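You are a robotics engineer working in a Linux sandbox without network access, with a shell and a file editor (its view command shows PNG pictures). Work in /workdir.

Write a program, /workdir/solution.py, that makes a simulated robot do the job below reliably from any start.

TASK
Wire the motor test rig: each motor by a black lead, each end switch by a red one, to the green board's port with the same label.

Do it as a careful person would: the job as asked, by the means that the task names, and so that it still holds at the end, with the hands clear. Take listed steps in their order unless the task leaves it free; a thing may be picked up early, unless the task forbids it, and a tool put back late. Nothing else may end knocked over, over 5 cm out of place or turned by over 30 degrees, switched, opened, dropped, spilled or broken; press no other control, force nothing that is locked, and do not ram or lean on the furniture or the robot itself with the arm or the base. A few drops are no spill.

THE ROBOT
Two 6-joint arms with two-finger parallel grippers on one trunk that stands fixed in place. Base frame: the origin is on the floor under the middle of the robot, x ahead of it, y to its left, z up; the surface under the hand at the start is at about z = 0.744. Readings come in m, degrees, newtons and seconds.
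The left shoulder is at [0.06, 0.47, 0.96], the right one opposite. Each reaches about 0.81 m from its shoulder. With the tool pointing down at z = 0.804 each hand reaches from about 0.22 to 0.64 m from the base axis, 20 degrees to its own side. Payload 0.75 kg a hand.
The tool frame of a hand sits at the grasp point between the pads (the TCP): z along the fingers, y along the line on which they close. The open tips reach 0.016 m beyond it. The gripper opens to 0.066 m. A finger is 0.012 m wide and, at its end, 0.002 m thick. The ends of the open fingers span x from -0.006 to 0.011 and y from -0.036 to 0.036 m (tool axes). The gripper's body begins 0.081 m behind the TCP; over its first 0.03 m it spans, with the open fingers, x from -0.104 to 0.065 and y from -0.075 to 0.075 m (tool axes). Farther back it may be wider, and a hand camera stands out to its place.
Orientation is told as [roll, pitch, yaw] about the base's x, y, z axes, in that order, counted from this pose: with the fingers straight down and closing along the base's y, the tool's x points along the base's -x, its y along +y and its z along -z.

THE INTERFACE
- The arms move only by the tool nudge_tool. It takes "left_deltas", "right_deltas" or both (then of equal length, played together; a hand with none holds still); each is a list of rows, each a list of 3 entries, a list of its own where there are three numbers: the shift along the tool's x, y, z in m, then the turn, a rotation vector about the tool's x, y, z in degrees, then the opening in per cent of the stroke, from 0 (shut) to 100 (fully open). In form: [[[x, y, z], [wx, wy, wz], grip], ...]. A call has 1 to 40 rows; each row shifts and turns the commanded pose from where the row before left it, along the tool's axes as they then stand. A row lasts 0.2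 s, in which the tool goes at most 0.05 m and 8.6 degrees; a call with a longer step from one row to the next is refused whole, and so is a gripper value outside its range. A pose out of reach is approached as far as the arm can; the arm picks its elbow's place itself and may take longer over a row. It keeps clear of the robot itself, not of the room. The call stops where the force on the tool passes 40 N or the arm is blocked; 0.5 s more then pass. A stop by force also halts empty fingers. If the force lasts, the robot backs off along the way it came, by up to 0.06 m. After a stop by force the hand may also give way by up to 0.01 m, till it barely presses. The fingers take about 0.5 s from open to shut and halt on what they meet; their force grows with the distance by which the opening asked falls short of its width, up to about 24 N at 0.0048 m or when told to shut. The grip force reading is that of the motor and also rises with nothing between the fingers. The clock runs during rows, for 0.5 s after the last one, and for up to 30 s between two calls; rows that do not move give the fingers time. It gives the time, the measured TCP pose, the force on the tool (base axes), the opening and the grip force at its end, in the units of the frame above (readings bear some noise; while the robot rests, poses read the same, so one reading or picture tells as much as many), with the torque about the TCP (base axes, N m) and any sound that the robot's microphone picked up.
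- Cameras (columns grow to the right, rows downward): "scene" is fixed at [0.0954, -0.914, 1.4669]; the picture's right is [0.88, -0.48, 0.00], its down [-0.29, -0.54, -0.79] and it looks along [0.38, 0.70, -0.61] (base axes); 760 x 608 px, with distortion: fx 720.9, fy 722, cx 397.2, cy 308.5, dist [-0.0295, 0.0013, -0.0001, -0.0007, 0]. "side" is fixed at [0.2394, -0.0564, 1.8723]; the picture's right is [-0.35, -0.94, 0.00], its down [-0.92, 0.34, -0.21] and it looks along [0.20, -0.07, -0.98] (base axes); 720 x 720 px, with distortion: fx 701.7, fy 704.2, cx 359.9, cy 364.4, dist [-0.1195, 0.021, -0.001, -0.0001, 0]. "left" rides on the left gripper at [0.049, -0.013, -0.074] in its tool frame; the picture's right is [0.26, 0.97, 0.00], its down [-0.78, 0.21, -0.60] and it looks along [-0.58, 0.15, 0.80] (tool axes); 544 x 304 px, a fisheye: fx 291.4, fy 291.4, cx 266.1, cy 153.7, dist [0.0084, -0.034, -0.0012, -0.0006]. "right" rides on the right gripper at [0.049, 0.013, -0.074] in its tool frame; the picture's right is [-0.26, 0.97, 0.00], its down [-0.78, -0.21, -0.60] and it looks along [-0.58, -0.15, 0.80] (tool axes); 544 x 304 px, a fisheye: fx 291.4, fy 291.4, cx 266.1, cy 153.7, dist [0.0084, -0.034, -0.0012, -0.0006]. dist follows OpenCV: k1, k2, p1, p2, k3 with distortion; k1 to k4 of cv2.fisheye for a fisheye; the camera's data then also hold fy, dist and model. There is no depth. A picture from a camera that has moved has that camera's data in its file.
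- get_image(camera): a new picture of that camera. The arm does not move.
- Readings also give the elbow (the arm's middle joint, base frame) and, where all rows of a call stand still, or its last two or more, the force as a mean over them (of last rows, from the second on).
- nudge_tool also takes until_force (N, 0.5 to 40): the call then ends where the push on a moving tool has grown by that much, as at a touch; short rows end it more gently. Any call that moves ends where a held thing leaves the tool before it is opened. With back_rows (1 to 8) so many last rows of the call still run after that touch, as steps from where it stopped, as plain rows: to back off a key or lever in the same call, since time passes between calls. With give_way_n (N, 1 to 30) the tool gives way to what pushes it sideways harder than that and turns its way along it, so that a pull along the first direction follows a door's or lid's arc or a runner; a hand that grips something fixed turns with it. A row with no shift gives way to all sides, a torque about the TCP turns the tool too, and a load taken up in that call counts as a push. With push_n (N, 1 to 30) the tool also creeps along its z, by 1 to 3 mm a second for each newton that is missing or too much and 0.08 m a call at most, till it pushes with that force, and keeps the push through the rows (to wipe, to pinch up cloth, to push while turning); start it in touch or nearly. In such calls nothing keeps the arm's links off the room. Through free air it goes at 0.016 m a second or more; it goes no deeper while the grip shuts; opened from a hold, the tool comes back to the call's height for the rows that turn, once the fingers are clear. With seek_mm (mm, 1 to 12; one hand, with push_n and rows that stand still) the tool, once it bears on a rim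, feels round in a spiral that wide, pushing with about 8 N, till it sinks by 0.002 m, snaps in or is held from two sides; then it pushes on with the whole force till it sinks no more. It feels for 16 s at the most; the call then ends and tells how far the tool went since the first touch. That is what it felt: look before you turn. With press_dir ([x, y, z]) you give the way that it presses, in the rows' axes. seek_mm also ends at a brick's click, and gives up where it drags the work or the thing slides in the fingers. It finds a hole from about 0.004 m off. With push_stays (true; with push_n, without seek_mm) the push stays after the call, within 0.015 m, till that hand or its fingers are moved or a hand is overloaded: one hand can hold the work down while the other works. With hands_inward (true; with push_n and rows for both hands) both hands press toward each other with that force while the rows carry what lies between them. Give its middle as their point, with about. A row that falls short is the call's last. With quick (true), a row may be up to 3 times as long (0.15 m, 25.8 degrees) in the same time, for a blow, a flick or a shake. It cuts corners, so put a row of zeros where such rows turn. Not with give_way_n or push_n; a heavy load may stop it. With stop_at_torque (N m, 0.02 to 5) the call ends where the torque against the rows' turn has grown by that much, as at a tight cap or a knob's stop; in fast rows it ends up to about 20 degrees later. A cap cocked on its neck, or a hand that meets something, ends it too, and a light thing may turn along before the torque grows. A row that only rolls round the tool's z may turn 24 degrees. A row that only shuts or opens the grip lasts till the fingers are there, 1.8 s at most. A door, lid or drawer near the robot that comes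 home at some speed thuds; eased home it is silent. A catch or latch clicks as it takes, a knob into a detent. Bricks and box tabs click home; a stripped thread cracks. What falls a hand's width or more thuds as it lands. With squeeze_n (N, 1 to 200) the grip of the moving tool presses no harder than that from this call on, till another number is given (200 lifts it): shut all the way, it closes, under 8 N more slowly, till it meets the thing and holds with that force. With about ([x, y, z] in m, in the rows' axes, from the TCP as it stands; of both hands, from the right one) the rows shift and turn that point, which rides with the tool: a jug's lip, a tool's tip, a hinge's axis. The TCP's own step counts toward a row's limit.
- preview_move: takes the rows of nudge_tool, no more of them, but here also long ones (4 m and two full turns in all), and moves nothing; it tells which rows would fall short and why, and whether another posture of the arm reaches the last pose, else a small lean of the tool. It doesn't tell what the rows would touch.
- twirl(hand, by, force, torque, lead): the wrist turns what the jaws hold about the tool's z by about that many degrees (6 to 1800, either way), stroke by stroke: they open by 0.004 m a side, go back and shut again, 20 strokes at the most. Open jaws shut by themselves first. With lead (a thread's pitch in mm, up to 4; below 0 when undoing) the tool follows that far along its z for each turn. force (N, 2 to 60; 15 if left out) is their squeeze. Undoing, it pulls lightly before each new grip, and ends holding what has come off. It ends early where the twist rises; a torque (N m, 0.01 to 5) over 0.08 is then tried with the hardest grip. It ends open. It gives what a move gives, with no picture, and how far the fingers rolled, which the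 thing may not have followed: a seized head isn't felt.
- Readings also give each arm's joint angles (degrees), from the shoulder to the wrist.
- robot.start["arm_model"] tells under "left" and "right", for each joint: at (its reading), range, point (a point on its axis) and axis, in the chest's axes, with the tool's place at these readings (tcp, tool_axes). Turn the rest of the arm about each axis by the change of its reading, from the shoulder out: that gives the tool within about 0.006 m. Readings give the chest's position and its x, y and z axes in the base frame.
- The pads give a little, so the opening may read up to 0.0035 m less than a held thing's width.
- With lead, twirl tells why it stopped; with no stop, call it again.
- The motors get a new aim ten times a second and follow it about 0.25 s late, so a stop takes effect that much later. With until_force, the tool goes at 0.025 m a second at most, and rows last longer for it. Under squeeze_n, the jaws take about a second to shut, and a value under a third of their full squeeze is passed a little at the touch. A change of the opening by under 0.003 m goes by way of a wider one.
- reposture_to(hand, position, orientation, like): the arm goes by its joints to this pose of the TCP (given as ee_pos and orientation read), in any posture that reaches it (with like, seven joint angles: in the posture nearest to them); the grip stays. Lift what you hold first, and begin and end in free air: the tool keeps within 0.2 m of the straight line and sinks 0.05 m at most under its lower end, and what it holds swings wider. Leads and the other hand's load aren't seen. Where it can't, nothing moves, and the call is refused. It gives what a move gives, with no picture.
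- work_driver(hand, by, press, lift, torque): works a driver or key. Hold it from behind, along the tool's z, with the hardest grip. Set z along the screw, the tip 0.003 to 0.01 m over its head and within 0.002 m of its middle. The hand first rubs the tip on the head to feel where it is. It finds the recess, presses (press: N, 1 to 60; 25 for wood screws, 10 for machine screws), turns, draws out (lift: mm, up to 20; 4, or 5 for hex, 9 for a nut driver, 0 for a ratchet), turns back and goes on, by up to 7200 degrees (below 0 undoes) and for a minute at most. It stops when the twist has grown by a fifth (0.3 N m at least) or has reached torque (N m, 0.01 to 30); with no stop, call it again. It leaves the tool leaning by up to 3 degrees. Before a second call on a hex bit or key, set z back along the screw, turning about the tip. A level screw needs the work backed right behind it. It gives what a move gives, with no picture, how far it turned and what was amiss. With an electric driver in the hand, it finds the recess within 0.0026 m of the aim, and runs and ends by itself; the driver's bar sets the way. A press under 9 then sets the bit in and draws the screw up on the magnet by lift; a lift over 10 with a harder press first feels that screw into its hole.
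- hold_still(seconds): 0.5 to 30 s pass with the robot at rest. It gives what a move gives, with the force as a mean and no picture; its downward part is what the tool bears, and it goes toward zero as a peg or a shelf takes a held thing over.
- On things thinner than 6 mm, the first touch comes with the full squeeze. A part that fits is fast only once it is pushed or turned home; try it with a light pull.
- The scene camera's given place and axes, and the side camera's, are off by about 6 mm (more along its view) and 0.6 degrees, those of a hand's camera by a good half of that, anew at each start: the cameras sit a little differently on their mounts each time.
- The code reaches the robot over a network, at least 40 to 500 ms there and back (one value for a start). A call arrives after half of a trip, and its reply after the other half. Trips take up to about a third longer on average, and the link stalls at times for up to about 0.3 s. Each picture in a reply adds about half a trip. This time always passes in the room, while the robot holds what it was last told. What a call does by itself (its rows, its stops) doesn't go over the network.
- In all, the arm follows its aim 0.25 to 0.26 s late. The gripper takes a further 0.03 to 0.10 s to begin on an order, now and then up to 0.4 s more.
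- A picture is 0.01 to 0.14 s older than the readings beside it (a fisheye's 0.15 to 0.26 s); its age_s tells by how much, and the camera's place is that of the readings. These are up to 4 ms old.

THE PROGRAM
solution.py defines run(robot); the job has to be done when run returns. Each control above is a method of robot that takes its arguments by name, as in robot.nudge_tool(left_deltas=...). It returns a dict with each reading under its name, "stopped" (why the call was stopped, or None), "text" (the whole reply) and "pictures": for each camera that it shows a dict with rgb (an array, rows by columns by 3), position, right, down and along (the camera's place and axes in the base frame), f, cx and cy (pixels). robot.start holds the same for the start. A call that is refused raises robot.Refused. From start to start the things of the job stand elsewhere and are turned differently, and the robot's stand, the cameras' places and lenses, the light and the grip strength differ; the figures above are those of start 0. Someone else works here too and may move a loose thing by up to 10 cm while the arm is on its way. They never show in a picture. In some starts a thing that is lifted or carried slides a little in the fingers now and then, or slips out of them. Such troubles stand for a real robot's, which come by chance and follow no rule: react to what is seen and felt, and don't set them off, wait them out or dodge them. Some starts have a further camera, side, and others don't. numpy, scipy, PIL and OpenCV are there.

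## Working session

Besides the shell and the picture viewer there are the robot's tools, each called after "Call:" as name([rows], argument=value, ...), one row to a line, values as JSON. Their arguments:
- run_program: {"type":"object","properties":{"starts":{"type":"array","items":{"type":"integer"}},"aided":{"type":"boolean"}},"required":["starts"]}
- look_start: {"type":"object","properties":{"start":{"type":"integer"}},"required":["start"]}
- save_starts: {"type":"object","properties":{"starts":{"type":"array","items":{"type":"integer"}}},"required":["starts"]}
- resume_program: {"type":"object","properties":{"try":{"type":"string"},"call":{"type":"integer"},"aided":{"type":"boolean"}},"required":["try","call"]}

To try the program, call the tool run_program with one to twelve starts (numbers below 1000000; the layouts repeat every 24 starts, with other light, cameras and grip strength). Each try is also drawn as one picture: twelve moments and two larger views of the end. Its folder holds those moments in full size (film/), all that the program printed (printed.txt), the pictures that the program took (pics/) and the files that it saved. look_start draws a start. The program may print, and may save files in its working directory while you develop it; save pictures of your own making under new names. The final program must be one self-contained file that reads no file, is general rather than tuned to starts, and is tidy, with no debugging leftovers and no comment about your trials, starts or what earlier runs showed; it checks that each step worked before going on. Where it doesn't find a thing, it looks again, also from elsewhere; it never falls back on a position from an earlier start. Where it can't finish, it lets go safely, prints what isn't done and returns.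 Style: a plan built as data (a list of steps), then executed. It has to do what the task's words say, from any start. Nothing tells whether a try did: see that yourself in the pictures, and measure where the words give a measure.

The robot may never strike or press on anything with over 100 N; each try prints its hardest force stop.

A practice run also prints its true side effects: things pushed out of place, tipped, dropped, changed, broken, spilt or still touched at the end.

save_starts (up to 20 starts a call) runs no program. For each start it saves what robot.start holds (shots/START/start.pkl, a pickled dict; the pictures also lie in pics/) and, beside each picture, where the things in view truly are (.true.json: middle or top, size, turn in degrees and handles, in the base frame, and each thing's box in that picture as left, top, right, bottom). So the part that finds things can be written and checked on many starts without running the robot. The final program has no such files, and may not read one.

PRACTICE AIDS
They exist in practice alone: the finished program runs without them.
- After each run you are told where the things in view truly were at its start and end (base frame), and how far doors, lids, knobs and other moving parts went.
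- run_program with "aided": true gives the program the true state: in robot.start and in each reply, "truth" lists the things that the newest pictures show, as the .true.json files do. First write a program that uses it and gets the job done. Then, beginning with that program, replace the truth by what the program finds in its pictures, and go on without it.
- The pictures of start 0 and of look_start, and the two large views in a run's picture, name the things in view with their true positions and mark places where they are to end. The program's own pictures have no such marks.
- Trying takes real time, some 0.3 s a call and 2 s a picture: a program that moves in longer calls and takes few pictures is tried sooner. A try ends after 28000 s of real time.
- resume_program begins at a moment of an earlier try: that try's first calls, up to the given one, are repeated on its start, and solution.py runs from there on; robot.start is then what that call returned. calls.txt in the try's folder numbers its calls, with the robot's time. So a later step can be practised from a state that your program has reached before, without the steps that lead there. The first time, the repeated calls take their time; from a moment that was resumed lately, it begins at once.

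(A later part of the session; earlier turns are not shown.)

View /workdir/v/a.png

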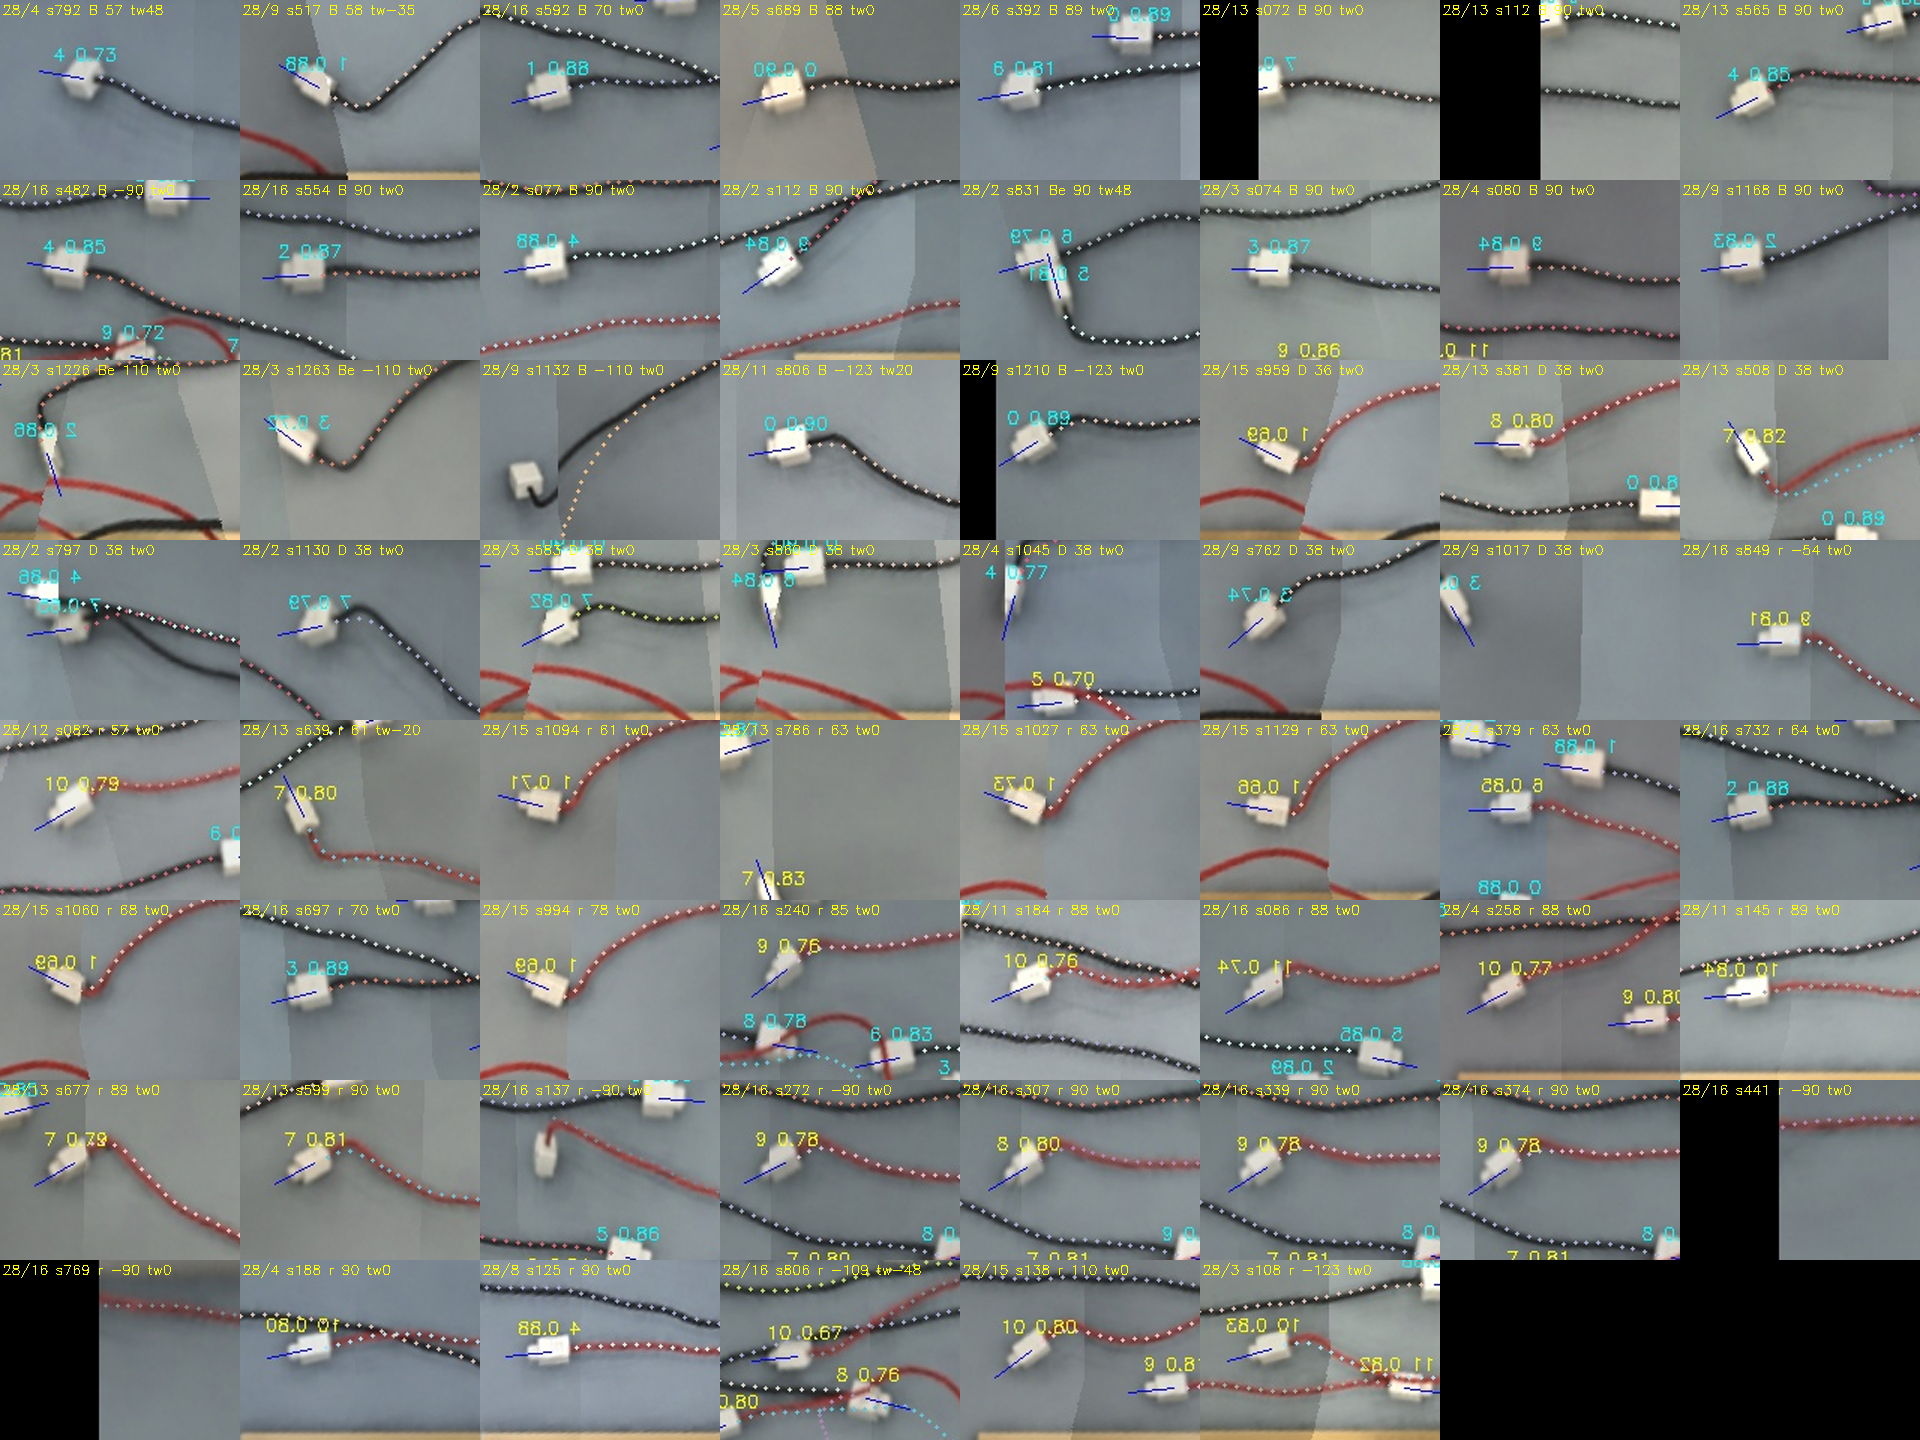

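```bash
cd /workdir; cat parts/p3_arm.py | sed -n 1,264p
```

```text
# ---------------------------------------------------------------- arms
SIDES = ("left", "right")
SHOULDERS = {"left": np.array([0.06, 0.47, 0.96]), "right": np.array([0.06, -0.47, 0.96])}
UPPER, FORE, HAND, LONGEST = 0.3059, 0.3, 0.2, 0.592
FLANGE = np.array([[0, 0, 1.0], [0, 1, 0], [-1, 0, 0]])
PINCH = np.array([0.004, 0.0, 0.016])
STROKE = 0.066

def joints_of(side, pose):
    w = pose.p - HAND * pose.R[:, 2] - SHOULDERS[side]
    d, azimuth = np.linalg.norm(w), np.degrees(np.arctan2(w[1], w[0]))
    rise = np.degrees(np.arcsin(w[2] / d))
    upper = rise + np.degrees(np.arccos(np.clip((UPPER ** 2 + d * d - FORE ** 2) / (2 * UPPER * d), -1, 1)))
    fore = rise - np.degrees(np.arccos(np.clip((FORE ** 2 + d * d - UPPER ** 2) / (2 * FORE * d), -1, 1)))
    M = (about(2, azimuth) @ about(1, -fore)).T @ pose.R @ FLANGE.T
    wrist = np.degrees([np.arctan2(M[1, 0], -M[2, 0]), np.arccos(np.clip(M[0, 0], -1, 1)), np.arctan2(M[0, 1], M[0, 2])])
    return np.r_[azimuth, -upper, upper - fore, wrist]

def pose_of(side, q):
    A = about(2, q[0]) @ about(1, q[1])
    B = A @ about(1, q[2])
    R = B @ about(0, q[3]) @ about(1, q[4]) @ about(0, q[5]) @ FLANGE
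    return Pose(R, SHOULDERS[side] + UPPER * A[:, 0] + FORE * B[:, 0] + HAND * R[:, 2])

def stretch(side, pose):
    return float(np.linalg.norm(pose.p - HAND * pose.R[:, 2] - SHOULDERS[side]))

def yaw_of(side, pose):
    """The hand's yaw, counted along the way that the wrist's range lets it turn from 0."""
    q = joints_of(side, pose)
    rough = q[0] - q[5] - q[3] * math.cos(math.radians(q[4]))
    return rough + wrapped(math.degrees(math.atan2(-pose.R[0, 1], pose.R[1, 1])) - rough)

def lags(q):
    """By how much the joints trail their aims after turning forwards and backwards; it grows with the weight they bear."""
    upper, fore = UPPER * math.cos(math.radians(q[1])), FORE * math.cos(math.radians(q[1] + q[2]))
    hand = (about(1, q[1] + q[2]) @ about(0, q[3]) @ about(1, q[4]))[0, 0]
    levers = np.array([0, upper + 0.7 * fore + 0.05 * hand, fore + 0.08 * hand, 0, 0, 0])
    sag, friction = levers * [0, -2.9, -1.9, 0, 0, 0], levers * [0, 1.48, 1.15, 0, 0, 0] + [0.27, 0.14, 0.14, 0.15, 0.12, 0.2]
    return np.array([sag + friction, sag - friction])

def rolled(side, pose, roll):
    """The pose, turned about the fingers till the wrist's last joint stands at this angle."""
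    return Pose(pose.R @ about(2, wrapped(roll - joints_of(side, pose)[5])), pose.p)

def drawn_in(side, aim):
    """The aim, moved towards the shoulder where the arm would have to stretch too far."""
    wrist = aim.p - HAND * aim.R[:, 2] - SHOULDERS[side]
    return aim.shifted(-unit(wrist) * max(np.linalg.norm(wrist) - LONGEST, 0))

@functools.lru_cache(64)
def arm_errors(side, *e):
    base = Pose().turned(about(0, e[6]) @ about(1, e[7]), SHOULDERS[side]).shifted(e[8:11])
    return base, np.array(e[:6]), Pose().turned(turn(np.radians(e[11:])), PINCH)

def finger_edges(opening):
    y, dark = opening / 2, -unit([1, 1, 1])
    one = np.vstack([edge((-0.0006, y, 0.016), (-0.0188, y + 0.005, -0.034), (0, -1, 0), dark, 25, 0.02),
                     edge((-0.0006, y, 0.016), (0.0089, y, 0.016), (0, -1, 0), dark, 8),
                     edge((0.0089, y + 0.0033, 0.016), (0.0169, y + 0.0204, -0.024), (0.7, 0.7, 0), dark, 25, 0.02)])
    return np.vstack([one, one * ([1, -1, 1] * 3 + [1, 1, 1])])

FINGER_PARTS = [np.array(part) / 1000 for part in (
    [(-0.6, 0, 16), (8.9, 0, 16), (8.9, 3.3, 16), (-0.6, 3.3, 16), (-24, 6.5, -48), (22, 6.5, -48), (22, 30, -48), (-24, 30, -48)],
    [(x, y, z) for x, z in ((22, -40), (29, -46), (30, -56), (10, -62)) for y in (5, 33)],
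    [(x, y, z) for x in (-30, 20) for y in (7, 45) for z in (-55, -62)])]


class Calibration:
    """A Kalman filter over the rig's place and the errors of both arms, fed by pictures of the rig.

    Each arm has six joint offsets, a tilt and a shift of its base, and a turn of its hand."""
    ARM = np.r_[0.7, 0.8, 0.8, 2.2, 2.2, 2.5, 0.7, 0.7, 0.002, 0.002, 0.002, 0.3, 0.3, 0.3]
    SLOTS = {"left": slice(3, 17), "right": slice(17, 31)}

    def __init__(self, x, y, yaw):
        self.scale = np.r_[0.012, 0.012, 1.0, self.ARM, self.ARM]
        self.x, self.P = np.r_[x, y, yaw, np.zeros(28)], np.diag(self.scale ** 2)

    def rig(self, x=None):
        x = self.x if x is None else x
        return Pose(about(2, x[2]), (x[0], x[1], TABLE_Z))

    def true(self, side, read, x=None):
        base, offsets, hand = arm_errors(side, *(self.x if x is None else x)[self.SLOTS[side]])
        return base @ pose_of(side, joints_of(side, read) + offsets) @ hand

    def joints(self, side, true):
        base, offsets, hand = arm_errors(side, *self.x[self.SLOTS[side]])
        return joints_of(side, base.inv @ true @ hand.inv) - offsets

    def reaches(self, side, pose, twist=75):
        """Whether the arm takes this pose with elbow and wrist bent and the forearm twisted by no more than so much."""
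        if not 0.15 < stretch(side, pose) < 0.603:
            return False
        q = self.joints(side, pose)
        return q[2] > 27 and abs(q[3]) < twist and 11 < q[4] < 120 and abs(q[5]) < 166

    def observe(self, side, read, view, learn=True):
        """Fits the rig in a hand's picture; gives the fit, or None where the rig isn't made out."""
        rig, centre, J = self.rig(), view.tool(PINCH), np.zeros((6, len(self.x)))
        for i in np.r_[0:3, self.SLOTS[side]]:
            x = self.x + 0.01 * self.scale[i] * np.eye(len(self.x))[i]
            change = view.tool @ self.true(side, read, x).inv @ self.rig(x) @ rig.inv
            J[:, i] = np.r_[change(centre) - centre, rotvec(change.R)] / (0.01 * self.scale[i])
        S = J @ self.P @ J.T + spread(0.0008, 0.25)
        unsure = np.sqrt(np.trace(S[:3, :3])) > 0.005
        guesses = [np.zeros(6)] + (list(np.random.default_rng(0).normal(size=(12, 6)) @ np.linalg.cholesky(S).T) if unsure else [])
        best = None
        for guess in guesses:
            fit = Fit([view], rig_model, rig, S, (20, 14, 10, 8, 5, 3, 2, 2) if unsure else (8, 6, 4, 3, 2, 2), centre, guess)
            best = fit if best is None or fit.count > best.count else best
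            if best.share > 0.85:
                break
        if best.share < 0.55 or best.count < (150 if unsure else 25) or best.strain > 60:
            return None
        if learn:
            gain = self.P @ J.T @ np.linalg.inv(S)
            self.x, self.P = self.x + gain @ best.moved, self.P - gain @ (S - best.covariance) @ gain.T
        return best


class Arm:
    """One arm with its camera. Poses are true ones; only aim and read are in the motors' terms."""
    def __init__(self, robot, side, calibration):
        self.robot, self.side, self.calibration, self.heard = robot, side, calibration, ""
        self.note(robot.start)
        self.aim, self.adrift, self.hindrance, self.grip, self.slack = self.read, True, None, 100.0, np.zeros((2, 6))
        s = 1 if side == "right" else -1
        u, _, v = np.linalg.svd(np.array([[-0.2553 * s, -0.777, -0.5755], [0.9669, -0.205 * s, -0.152 * s], [0, -0.595, 0.8036]]))
        self.told_mount = self.mount = Pose(u @ v, (0.049, 0.013 * s, -0.074))

    def note(self, reply):
        self.reply, self.heard = reply, self.heard + str(reply.get("heard") or "")
        R = Rotation.from_euler("xyz", reply[self.side + "_orientation"], degrees=True).as_matrix() @ DOWN
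        self.read = Pose(R, reply[self.side + "_ee_pos"])
        self.opening, self.force = reply[self.side + "_opening"], np.array(reply[self.side + "_wrist_force"])

    @property
    def pose(self):
        return self.calibration.true(self.side, self.read)

    @property
    def goal(self):
        return self.calibration.true(self.side, self.aim)

    def look(self, learn=True):
        """A picture, placed by the rig where that shows."""
        view = View(self.robot.get_image(camera=self.side)["pictures"][self.side])
        self.read = view.pose @ self.told_mount.inv
        view.pose, view.fingers = self.mount, np.zeros(view.blocked.shape, np.uint8)
        for s in (1, -1):
            for part in FINGER_PARTS:
                P = (part + [0, self.opening / 2, 0]) * [1, s, 1]
                P = np.vstack([(P[:, None] * k + P * (1 - k)).reshape(-1, 3) for k in (0.25, 0.5)])
                cv2.fillConvexPoly(view.fingers, cv2.convexHull(np.round(view.project(P)).astype(np.int32)), 1)
        view.blocked = np.maximum(view.rim, cv2.dilate(view.fingers, np.ones((5, 5))))
        view.tool = self.pose
        view.pose = view.tool @ self.mount
        view.rig = self.calibration.observe(self.side, self.read, view, learn)
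        if view.rig:
            view.tool = self.calibration.rig() @ view.rig.pose.inv @ view.tool
            view.pose = view.tool @ self.mount
        return view

    def find_mount(self, picture):
        """Finds the camera's place on the hand from the open fingers."""
        view, edges = View(picture), finger_edges(self.opening)
        view.pose = self.told_mount
        fit = Fit([view], lambda eye: edges, Pose(), spread(0.003, 0.25), (20, 20, 14, 10, 8, 5, 3, 2, 2), view.pose.p)
        if fit.share > 0.75:
            self.mount = fit.pose.inv @ view.pose
        return fit

    def send(self, aims, **options):
        """Plays one row for each aim; tells whether the arm has followed them."""
        for i in range(0, len(aims), 40):
            poses = [self.aim] + aims[i:i + 40]
            steps = [a.inv @ b for a, b in zip(poses, poses[1:])]
            rows = [[s.p.round(7).tolist(), np.degrees(rotvec(s.R)).round(5).tolist(), self.grip] for s in steps]
            self.note(self.robot.nudge_tool(**{self.side + "_deltas": rows}, **options))
            short = "out of reach" in self.reply["text"] or np.linalg.norm(poses[-1].p - self.read.p) > 0.07
            self.aim, self.hindrance = poses[-1], self.reply["stopped"] or short and "the arm falls short"
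            if self.hindrance or "push_n" in options:
                self.aim, self.adrift = self.read, True
                return not self.hindrance
        return True

    def aim_for(self, q):
        return pose_of(self.side, q + lags(q).mean(0))

    def anchor(self):
        """After a push or a stop the motors' aim is unknown: sets it anew, in free air."""
        for _ in range(4):
            if not self.adrift:
                return
            aim = drawn_in(self.side, self.aim_for(joints_of(self.side, self.read)))
            try:
                self.note(self.robot.reposture_to(
                    hand=self.side, position=aim.p.tolist(), like=self.reply[self.side + "_joint angles"],
                    orientation=Rotation.from_matrix(aim.R @ DOWN).as_euler("xyz", degrees=True).tolist()))
                self.aim, self.adrift = aim, False
            except self.robot.Refused:
                self.shift(0.02 * UP + 0.01 * unit(SHOULDERS[self.side] - self.read.p))

    def between(self, a, b, count):
        """Poses from a to b along a straight line, the wrist rolling within its range."""
        shares = np.arange(1, count + 1) / count
        poses = [Pose(a.R @ turn(s * rotvec(a.R.T @ b.R)), a.p + s * (b.p - a.p)) for s in shares]
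        first, last = joints_of(self.side, a)[5], joints_of(self.side, b)[5]
        if abs(last - first) > 60:
            swing = unit(cross(a.R[:, 2], b.R[:, 2])) * np.radians(angle(a.R[:, 2], b.R[:, 2]))
            for i, s in enumerate(shares):
                poses[i] = rolled(self.side, Pose(turn(s * swing) @ a.R, poses[i].p), first + s * (last - first))
        return poses

    def path(self, aims, step, sweep, rest=0):
        """The rows' aims from the first of these through the others, none longer or turning farther than so much."""
        path = aims[:1]
        for aim in aims[1:]:
            aim = drawn_in(self.side, aim)
            count = max(1, int(np.ceil(np.linalg.norm(aim.p - path[-1].p) / step)))
            while True:
                poses = [drawn_in(self.side, pose) for pose in self.between(path[-1], aim, count)]
                steps = [a.inv @ b for a, b in zip(path[-1:] + poses, poses)]
                excess = max(max(np.degrees(np.linalg.norm(rotvec(s.R))) / sweep, np.linalg.norm(s.p) / 0.048) for s in steps)
                if excess <= 1 or count > 120:
                    break
                count = max(count + 1, int(count * excess))
            path += poses
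        return path[1:] + path[-1:] * rest

    def drive(self, aims, step=0.04, sweep=8.0, rest=0, gap=None, **options):
        if gap is not None:
            self.grip = float(np.clip(100 * gap / STROKE, 0, 100))
        return self.send(self.path([self.aim] + aims, step, sweep, rest), **options)

    def go(self, *goals, **options):
        return self.drive([self.aim_for(self.calibration.joints(self.side, goal)) for goal in goals], **options)

    def shift(self, *shifts, **options):
        """Moves the aim by these steps in the base's axes."""
        return self.drive([self.aim.shifted(s) for s in np.cumsum(shifts, 0)], **options)

    def settle(self, goal, within=0.0015, tries=4, point=PINCH, step=0.012):
        """Brings the hand to the goal, aiming each joint past it by its friction."""
        want = self.calibration.joints(self.side, goal)
        for _ in range(tries):
            now, slack = joints_of(self.side, self.read), lags(want) + self.slack
            way = np.where(np.abs(want - now) > 0.09, np.sign(want - now), 0)
            lead = np.where(way == 0, slack.mean(0), np.where(way > 0, *slack))
            aim = np.where(way == 0, now, want) + lead
            taut = self.path([self.aim, pose_of(self.side, now + lead)], 0.02, 6)
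            if not self.send(taut + self.path([taut[-1], pose_of(self.side, aim)], step, 4, rest=1)):
                return False
            reached = joints_of(self.side, self.read)
            stuck = (reached - now) * way < 0.05
            for row, sign in enumerate((1, -1)):
                self.slack[row] += (way == sign) * np.where(stuck, 0.15 * sign, 0.4 * (aim - reached - slack[row]))
            self.slack = np.clip(self.slack, -0.45, 0.45)
            if np.all(np.abs(self.pose(point) - goal(point)) < within):
                break
        self.slack *= 0.7
        return True
```

```bash
cd /workdir; awk '/^> #595 advance/,/^> #713 advance/' runs/028_start8/log.txt | sed -n '/plug_in/,$p' | cut -c1-190 | head -75; sed -n 62,100p parts/p2_models.py
```

```text
> #620 plug_in(1) 
    #621 look r 72 0.76 s2 [0.4 0.5 0.4] pinch [175.9 -32.8  29. ] TRUE d[5.8 0.3 1.9] yaw -25.0 tilt 83 mine tilt 84
   held#621 b63 pinch[ -3.5 -17.7] sc 0.85  (guess b63 [ -1.6 -14. ])
    #622 nud r 26  [0.2784, 0.0427, 0.9072] [1.6, -9.1, -1.8] F [-0.2, 0.7, 1.1] op 0.0159 q [-8.2, 78.1, 72.8] t 1344.8
    #623 nud r 14  [0.2628, 0.0404, 0.8964] [-0.1, -33.9, -1.1] F [0.1, 4.6, 0.2] op 0.0159 q [-35.9, 70.2, 93.0] t 1348.5
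    #624 look r 287 0.76 s1 [ 0.4 -0.5 -0.4] pinch [-53.3  19.5 142.3] TRUE d[ 3.8 -0.2  0.7] yaw 88.0 tilt 27 mine tilt 28
   held#624 b63 pinch[ -3.8 -17.6] sc 0.79  (guess b63 [ -3.5 -17.7])
    #625 nud r 3  [0.263, 0.041, 0.8457] [0.8, -34.3, -1.0] F [0.3, 0.1, 0.6] op 0.0159 q [-38.3, 63.4, 98.0] t 1350.8
> #625 set_upright(flat,36) 
    #626 nud r 8  [0.3233, 0.0395, 0.8099] [0.2, -34.4, -0.9] F [-2.0, -3.9, 0.1] op 0.0159 q [-39.2, 59.1, 94.0] t 1353.2
     err [-1.8 -0.7 -1.4] goal [ 7.9 20.3 56.8]
    #627 nud r 4  [0.3381, 0.0416, 0.8078] [0.2, -34.7, -0.5] F [-1.8, -4.3, 0.3] op 0.0159 q [-39.5, 58.6, 92.3] t 1354.7
     err [-2.   1.4 -1.5] goal [22.9 20.3 54.8]
    #628 look r 170 0.68 s0 [-0.   0.1 -0.4] pinch [22.4 20.8 54.1] TRUE d[ 3.7 -0.6  0.6] yaw 89.0 tilt 26 mine tilt 27
    #629 nud r 3  [0.337, 0.0412, 0.8049] [0.2, -34.7, -0.7] F [-1.0, -2.8, 1.2] op 0.0159 q [-39.5, 58.6, 92.7] t 1356.4
     err [-1.3  1.  -0.3] goal [21.1 20.3 50.8]
    #630 nud r 5  [0.3383, 0.0412, 0.796] [0.0, -34.8, -0.3] F [-0.4, -1.0, 1.6] op 0.0159 q [-40.1, 57.7, 93.2] t 1358.1
    #631 nud r 3  [0.3376, 0.039, 0.7934] [-0.2, -34.7, -0.6] F [-0.7, 0.5, 0.6] op 0.0159 q [-40.1, 57.7, 93.7] t 1359.4
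     err [-0.6 -1.2 -0.8] goal [21.1 20.3 39.8]
    #632 nud r 2 {'squeeze_n': 5} [0.3375, 0.0389, 0.7931] [-0.2, -34.7, -0.6] F [-0.3, 0.7, 0.8] op 0.0166 q [-40.1, 57.7, 93.7] t 1360.5
    #633 nud r 12  [0.318, 0.0396, 0.7994] [-0.6, -34.3, -1.1] F [0.5, 1.4, -0.9] op 0.0166 q [-39.3, 59.7, 95.2] t 1363.6
     err [-2.3 -0.8  0. ] goal [ 3.1 20.2 44.9]
    #634 nud r 3 {'squeeze_n': 200} [0.318, 0.0395, 0.7998] [-0.7, -34.3, -1.1] F [-0.1, 0.1, -1.4] op 0.0156 q [-39.3, 59.8, 95.2] t 1364.9
    #635 nud r 5  [0.3231, 0.0406, 0.8094] [-0.5, -34.4, -1.2] F [0.7, -0.1, -1.0] op 0.0156 q [-39.0, 60.5, 93.9] t 1366.7
     err [-0.7  0.2 -2. ] goal [ 6.6 20.2 56.9]
   upright b36
    #636 nud r 8  [0.2496, 0.0366, 0.8942] [-1.9, -34.3, -0.6] F [0.4, 0.4, -1.9] op 0.0156 q [-36.2, 72.2, 94.2] t 1369.0
    #637 look r 352 0.75 s0 [ 0.2  0.  -0.4] pinch [-66.2  15.4 140.6] TRUE d[-1.9 -0.5  2.7] yaw 88.0 tilt 26 mine tilt 1
   held#637 b63 pinch[ -3.5 -17.6] sc 0.79  (guess b36 [ -2.6 -16.2])
    #638 nud r 3  [0.2576, 0.044, 0.8473] [2.0, -34.6, -1.8] F [-0.1, 0.3, 0.6] op 0.0156 q [-38.7, 63.1, 99.4] t 1371.4
> #638 set_upright(flat,36) 
    #639 nud r 9  [0.3234, 0.0397, 0.8104] [1.2, -34.5, -1.7] F [-1.4, -4.9, 1.0] op 0.0156 q [-39.6, 58.2, 95.1] t 1373.9
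     err [-1.1 -0.3 -1.3] goal [ 7.3 20.3 57.1]
    #640 nud r 4  [0.3371, 0.0394, 0.8088] [1.1, -34.6, -1.4] F [-1.5, -4.6, -0.3] op 0.0156 q [-39.6, 57.7, 93.4] t 1375.4
     err [-2.4 -0.6 -0.9] goal [22.3 20.3 55.1]
    #641 look r 175 0.69 s0 [ 0.   0.3 -0.3] pinch [21.3 18.8 55. ] TRUE d[ 3.3 -0.8  1. ] yaw 89.0 tilt 25 mine tilt 27
    #642 nud r 3  [0.3356, 0.0403, 0.8051] [0.9, -34.6, -1.2] F [-1.4, -3.2, 0.4] op 0.0156 q [-39.6, 57.7, 93.4] t 1377.2
    #643 nud r 3  [0.3363, 0.0416, 0.8056] [1.0, -34.6, -1.4] F [-2.4, -4.2, 0.4] op 0.0156 q [-39.5, 58.0, 93.4] t 1378.5
     err [-1.4  1.6 -0. ] goal [20.5 20.3 51.1]
    #644 nud r 5  [0.3377, 0.0393, 0.7926] [0.7, -34.4, -1.3] F [-1.4, -0.1, 2.2] op 0.0156 q [-39.9, 56.9, 94.2] t 1380.2
    #645 nud r 4  [0.3379, 0.0407, 0.7956] [1.2, -34.7, -1.4] F [0.8, 3.2, -1.6] op 0.0156 q [-40.2, 56.8, 94.4] t 1381.8
     err [0.2 0.8 1. ] goal [20.5 20.3 40.1]
    #646 nud r 2 {'squeeze_n': 5} [0.3374, 0.0398, 0.796] [0.9, -34.9, -1.5] F [-0.5, -0.9, -1.4] op 0.0166 q [-40.3, 57.2, 94.6] t 1382.9
    #647 nud r 12  [0.3204, 0.0392, 0.7996] [0.8, -34.4, -1.8] F [2.3, 5.2, -1.1] op 0.0166 q [-39.9, 58.0, 96.1] t 1386.0
     err [ 0.5 -0.8  0.2] goal [ 2.8 20.2 45. ]
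    #648 nud r 3 {'squeeze_n': 200} [0.3184, 0.0386, 0.7999] [0.4, -34.5, -1.6] F [0.4, 1.9, -0.5] op 0.0158 q [-40.0, 58.4, 96.2] t 1387.3
    #649 nud r 5  [0.3228, 0.039, 0.8091] [0.4, -34.3, -1.6] F [-0.4, 0.2, -2.2] op 0.0158 q [-39.2, 59.1, 94.6] t 1389.0
     err [-0.7 -1.2 -2.4] goal [ 6.3 20.2 57. ]
   upright b36
    #650 nud r 8  [0.2494, 0.0373, 0.8946] [-0.5, -34.5, -1.3] F [0.4, 0.1, -2.0] op 0.0158 q [-36.5, 70.9, 95.2] t 1391.3
    #651 look r 357 0.77 s0 [ 0.1 -0.2 -0.3] pinch [-66.5  16.5 141.3] TRUE d[-1.9 -0.5  2. ] yaw 88.0 tilt 25 mine tilt 1
   held#651 b63 pinch[ -3.7 -17.6] sc 0.80  (guess b36 [ -2.3 -16.3])
    #652 nud r 3  [0.2588, 0.0442, 0.8454] [1.9, -34.5, -1.6] F [0.5, -0.2, 0.5] op 0.0158 q [-38.7, 62.9, 99.2] t 1393.5
> #652 set_upright(flat,36) 
    #653 nud r 9  [0.3249, 0.0401, 0.8107] [1.4, -34.6, -1.8] F [-0.9, -3.7, 0.8] op 0.0158 q [-39.7, 58.0, 95.0] t 1396.0
     err [ 0.1  0.3 -0.7] goal [ 7.6 20.2 56.9]
    #654 nud r 4  [0.3381, 0.0414, 0.8088] [1.4, -34.7, -1.5] F [-1.7, -4.2, 1.0] op 0.0158 q [-39.6, 57.7, 93.2] t 1397.5
     err [-1.7  1.6 -0.6] goal [22.6 20.2 54.9]
    #655 look r 168 0.67 s0 [ 0.   0.1 -0.5] pinch [22.2 21.  55. ] TRUE d[ 3.6 -0.8  1. ] yaw 89.0 tilt 25 mine tilt 27
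    #656 nud r 3  [0.3368, 0.0399, 0.8044] [0.7, -34.7, -1.1] F [-1.0, 0.3, 1.4] op 0.0158 q [-39.7, 57.9, 93.4] t 1399.4
     err [-1.2 -0.  -1. ] goal [20.8 20.2 50.9]
    #657 nud r 5  [0.3371, 0.0389, 0.793] [0.2, -34.6, -0.3] F [-0.4, -0.3, 1.3] op 0.0158 q [-40.2, 56.8, 93.7] t 1401.1
    #658 nud r 3  [0.3381, 0.041, 0.7945] [1.3, -34.9, -1.5] F [-0.3, -0.3, -0.2] op 0.0158 q [-40.5, 56.5, 94.7] t 1402.4
    #659 nud r 3  [0.3367, 0.0389, 0.7936] [0.8, -34.5, -1.0] F [1.1, 3.3, -1.6] op 0.0158 q [-40.1, 56.6, 94.3] t 1403.7
     err [-1.3 -1.  -0.8] goal [20.8 20.2 39.9]
    #660 nud r 2 {'squeeze_n': 5} [0.3368, 0.0387, 0.7938] [0.7, -34.5, -1.0] F [1.1, 4.3, -1.5] op 0.0163 q [-40.1, 56.6, 94.3] t 1404.8
    #661 nud r 11  [0.3203, 0.0397, 0.7997] [0.3, -35.0, -1.0] F [1.6, 3.0, -0.6] op 0.0163 q [-40.6, 58.2, 96.1] t 1407.7
     err [ 0.3 -0.3  0.5] goal [ 3.  20.2 44.9]
    #662 nud r 3 {'squeeze_n': 200} [0.3194, 0.038, 0.7995] [0.0, -34.7, -1.3] F [1.0, 1.6, -1.4] op 0.0157 q [-40.2, 58.7, 96.1] t 1409.0
    #663 nud r 5  [0.3219, 0.0391, 0.8088] [0.0, -34.4, -1.4] F [-1.4, -0.9, -1.3] op 0.0157 q [-39.3, 59.5, 94.6] t 1410.7
     err [-1.8 -1.1 -2.5] goal [ 6.5 20.2 56.9]
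   upright b36
    #664 nud r 8  [0.2495, 0.0364, 0.8959] [-0.6, -34.5, -1.0] F [0.1, 0.0, -1.6] op 0.0157 q [-36.6, 70.7, 95.0] t 1413.0
    #665 look r 340 0.74 s0 [ 0.   0.  -0.3] pinch [-66.2  15.4 142.3] TRUE d[-1.8 -0.7  1.9] yaw 89.0 tilt 23 mine tilt 1
   held#665 b61 pinch[ -4.2 -17.3] sc 0.80  (guess b36 [ -2.5 -16.2])
THICK, BODY, NOSE = 0.011, 0.0197, 0.0073
LEAD_RADIUS, ROUND = 0.0018, 0.001
WARM, DARKER = unit([1.0, 0.6, 0.25]), -unit([0.2, 1.0, 1.0])

class PlugShape:
    """A plug as it lies, flat or on its edge: origin at the shoulder, x up, y across, z along the nose.

    Wide plugs belong to the black leads. Called with an eye's place, it gives the edges seen from there."""
    def __init__(self, wide, on_edge):
        self.wide, self.on_edge = wide, on_edge
        sizes = np.array([(THICK, 0.017), (0.005, 0.012)] if wide else [(THICK, 0.013), (0.005, 0.0082)])
        (self.thick, self.width), self.nose_size = sizes[:, ::-1] if on_edge else sizes
        signs = np.array([(a, b, c) for a in (-1, 1) for b in (-1, 1) for c in (-1, 1)])
        self.half, self.middle = np.array([self.thick, self.width, BODY]) / 2, np.array([0, 0, -BODY / 2])
        self.body = signs * (self.half - ROUND) + self.middle
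        self.nose = np.vstack([np.column_stack([signs[::2, :2] * (self.nose_size / 2 - inset), np.full(4, z)])
                               for inset, z in ((0, 0), (0, NOSE - 0.0015), (0.001, NOSE))])
        self.points = np.vstack([self.body, self.nose])
        self.top = np.array([(self.thick / 2, y, z) for y in np.linspace(-0.4, 0.4, 4) * self.width for z in np.linspace(-0.018, -0.002, 5)])

    def shaded(self, eye):
        """The edges that show of a held plug, which may be lighter or darker than what lies behind it."""
        E = self(eye).copy()
        faint = ~E[:, 9:].any(1) & (E[:, 2] > -ROUND)
        E[E[:, 9] > 0, 9:] = 0
        return E[~faint]

    def __call__(self, eye):
        distance = np.linalg.norm(eye)
        step = 0.08 if distance > 0.2 else 0.025
        return self.edges(*unit(np.round(eye / distance / step)) * math.exp(round(math.log(distance) / (4 * step)) * 4 * step))

    @functools.cache
    def edges(self, *eye):
        eye = np.array(eye)
        ahead = unit(-eye)
        side = unit(cross(ahead, [0.3, 0.5, 0.8]))
        basis = np.column_stack([side, cross(ahead, side)]) * np.linalg.norm(eye)
        flat = lambda P: (P - eye) @ basis / ((P - eye) @ ahead)[..., None]
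```

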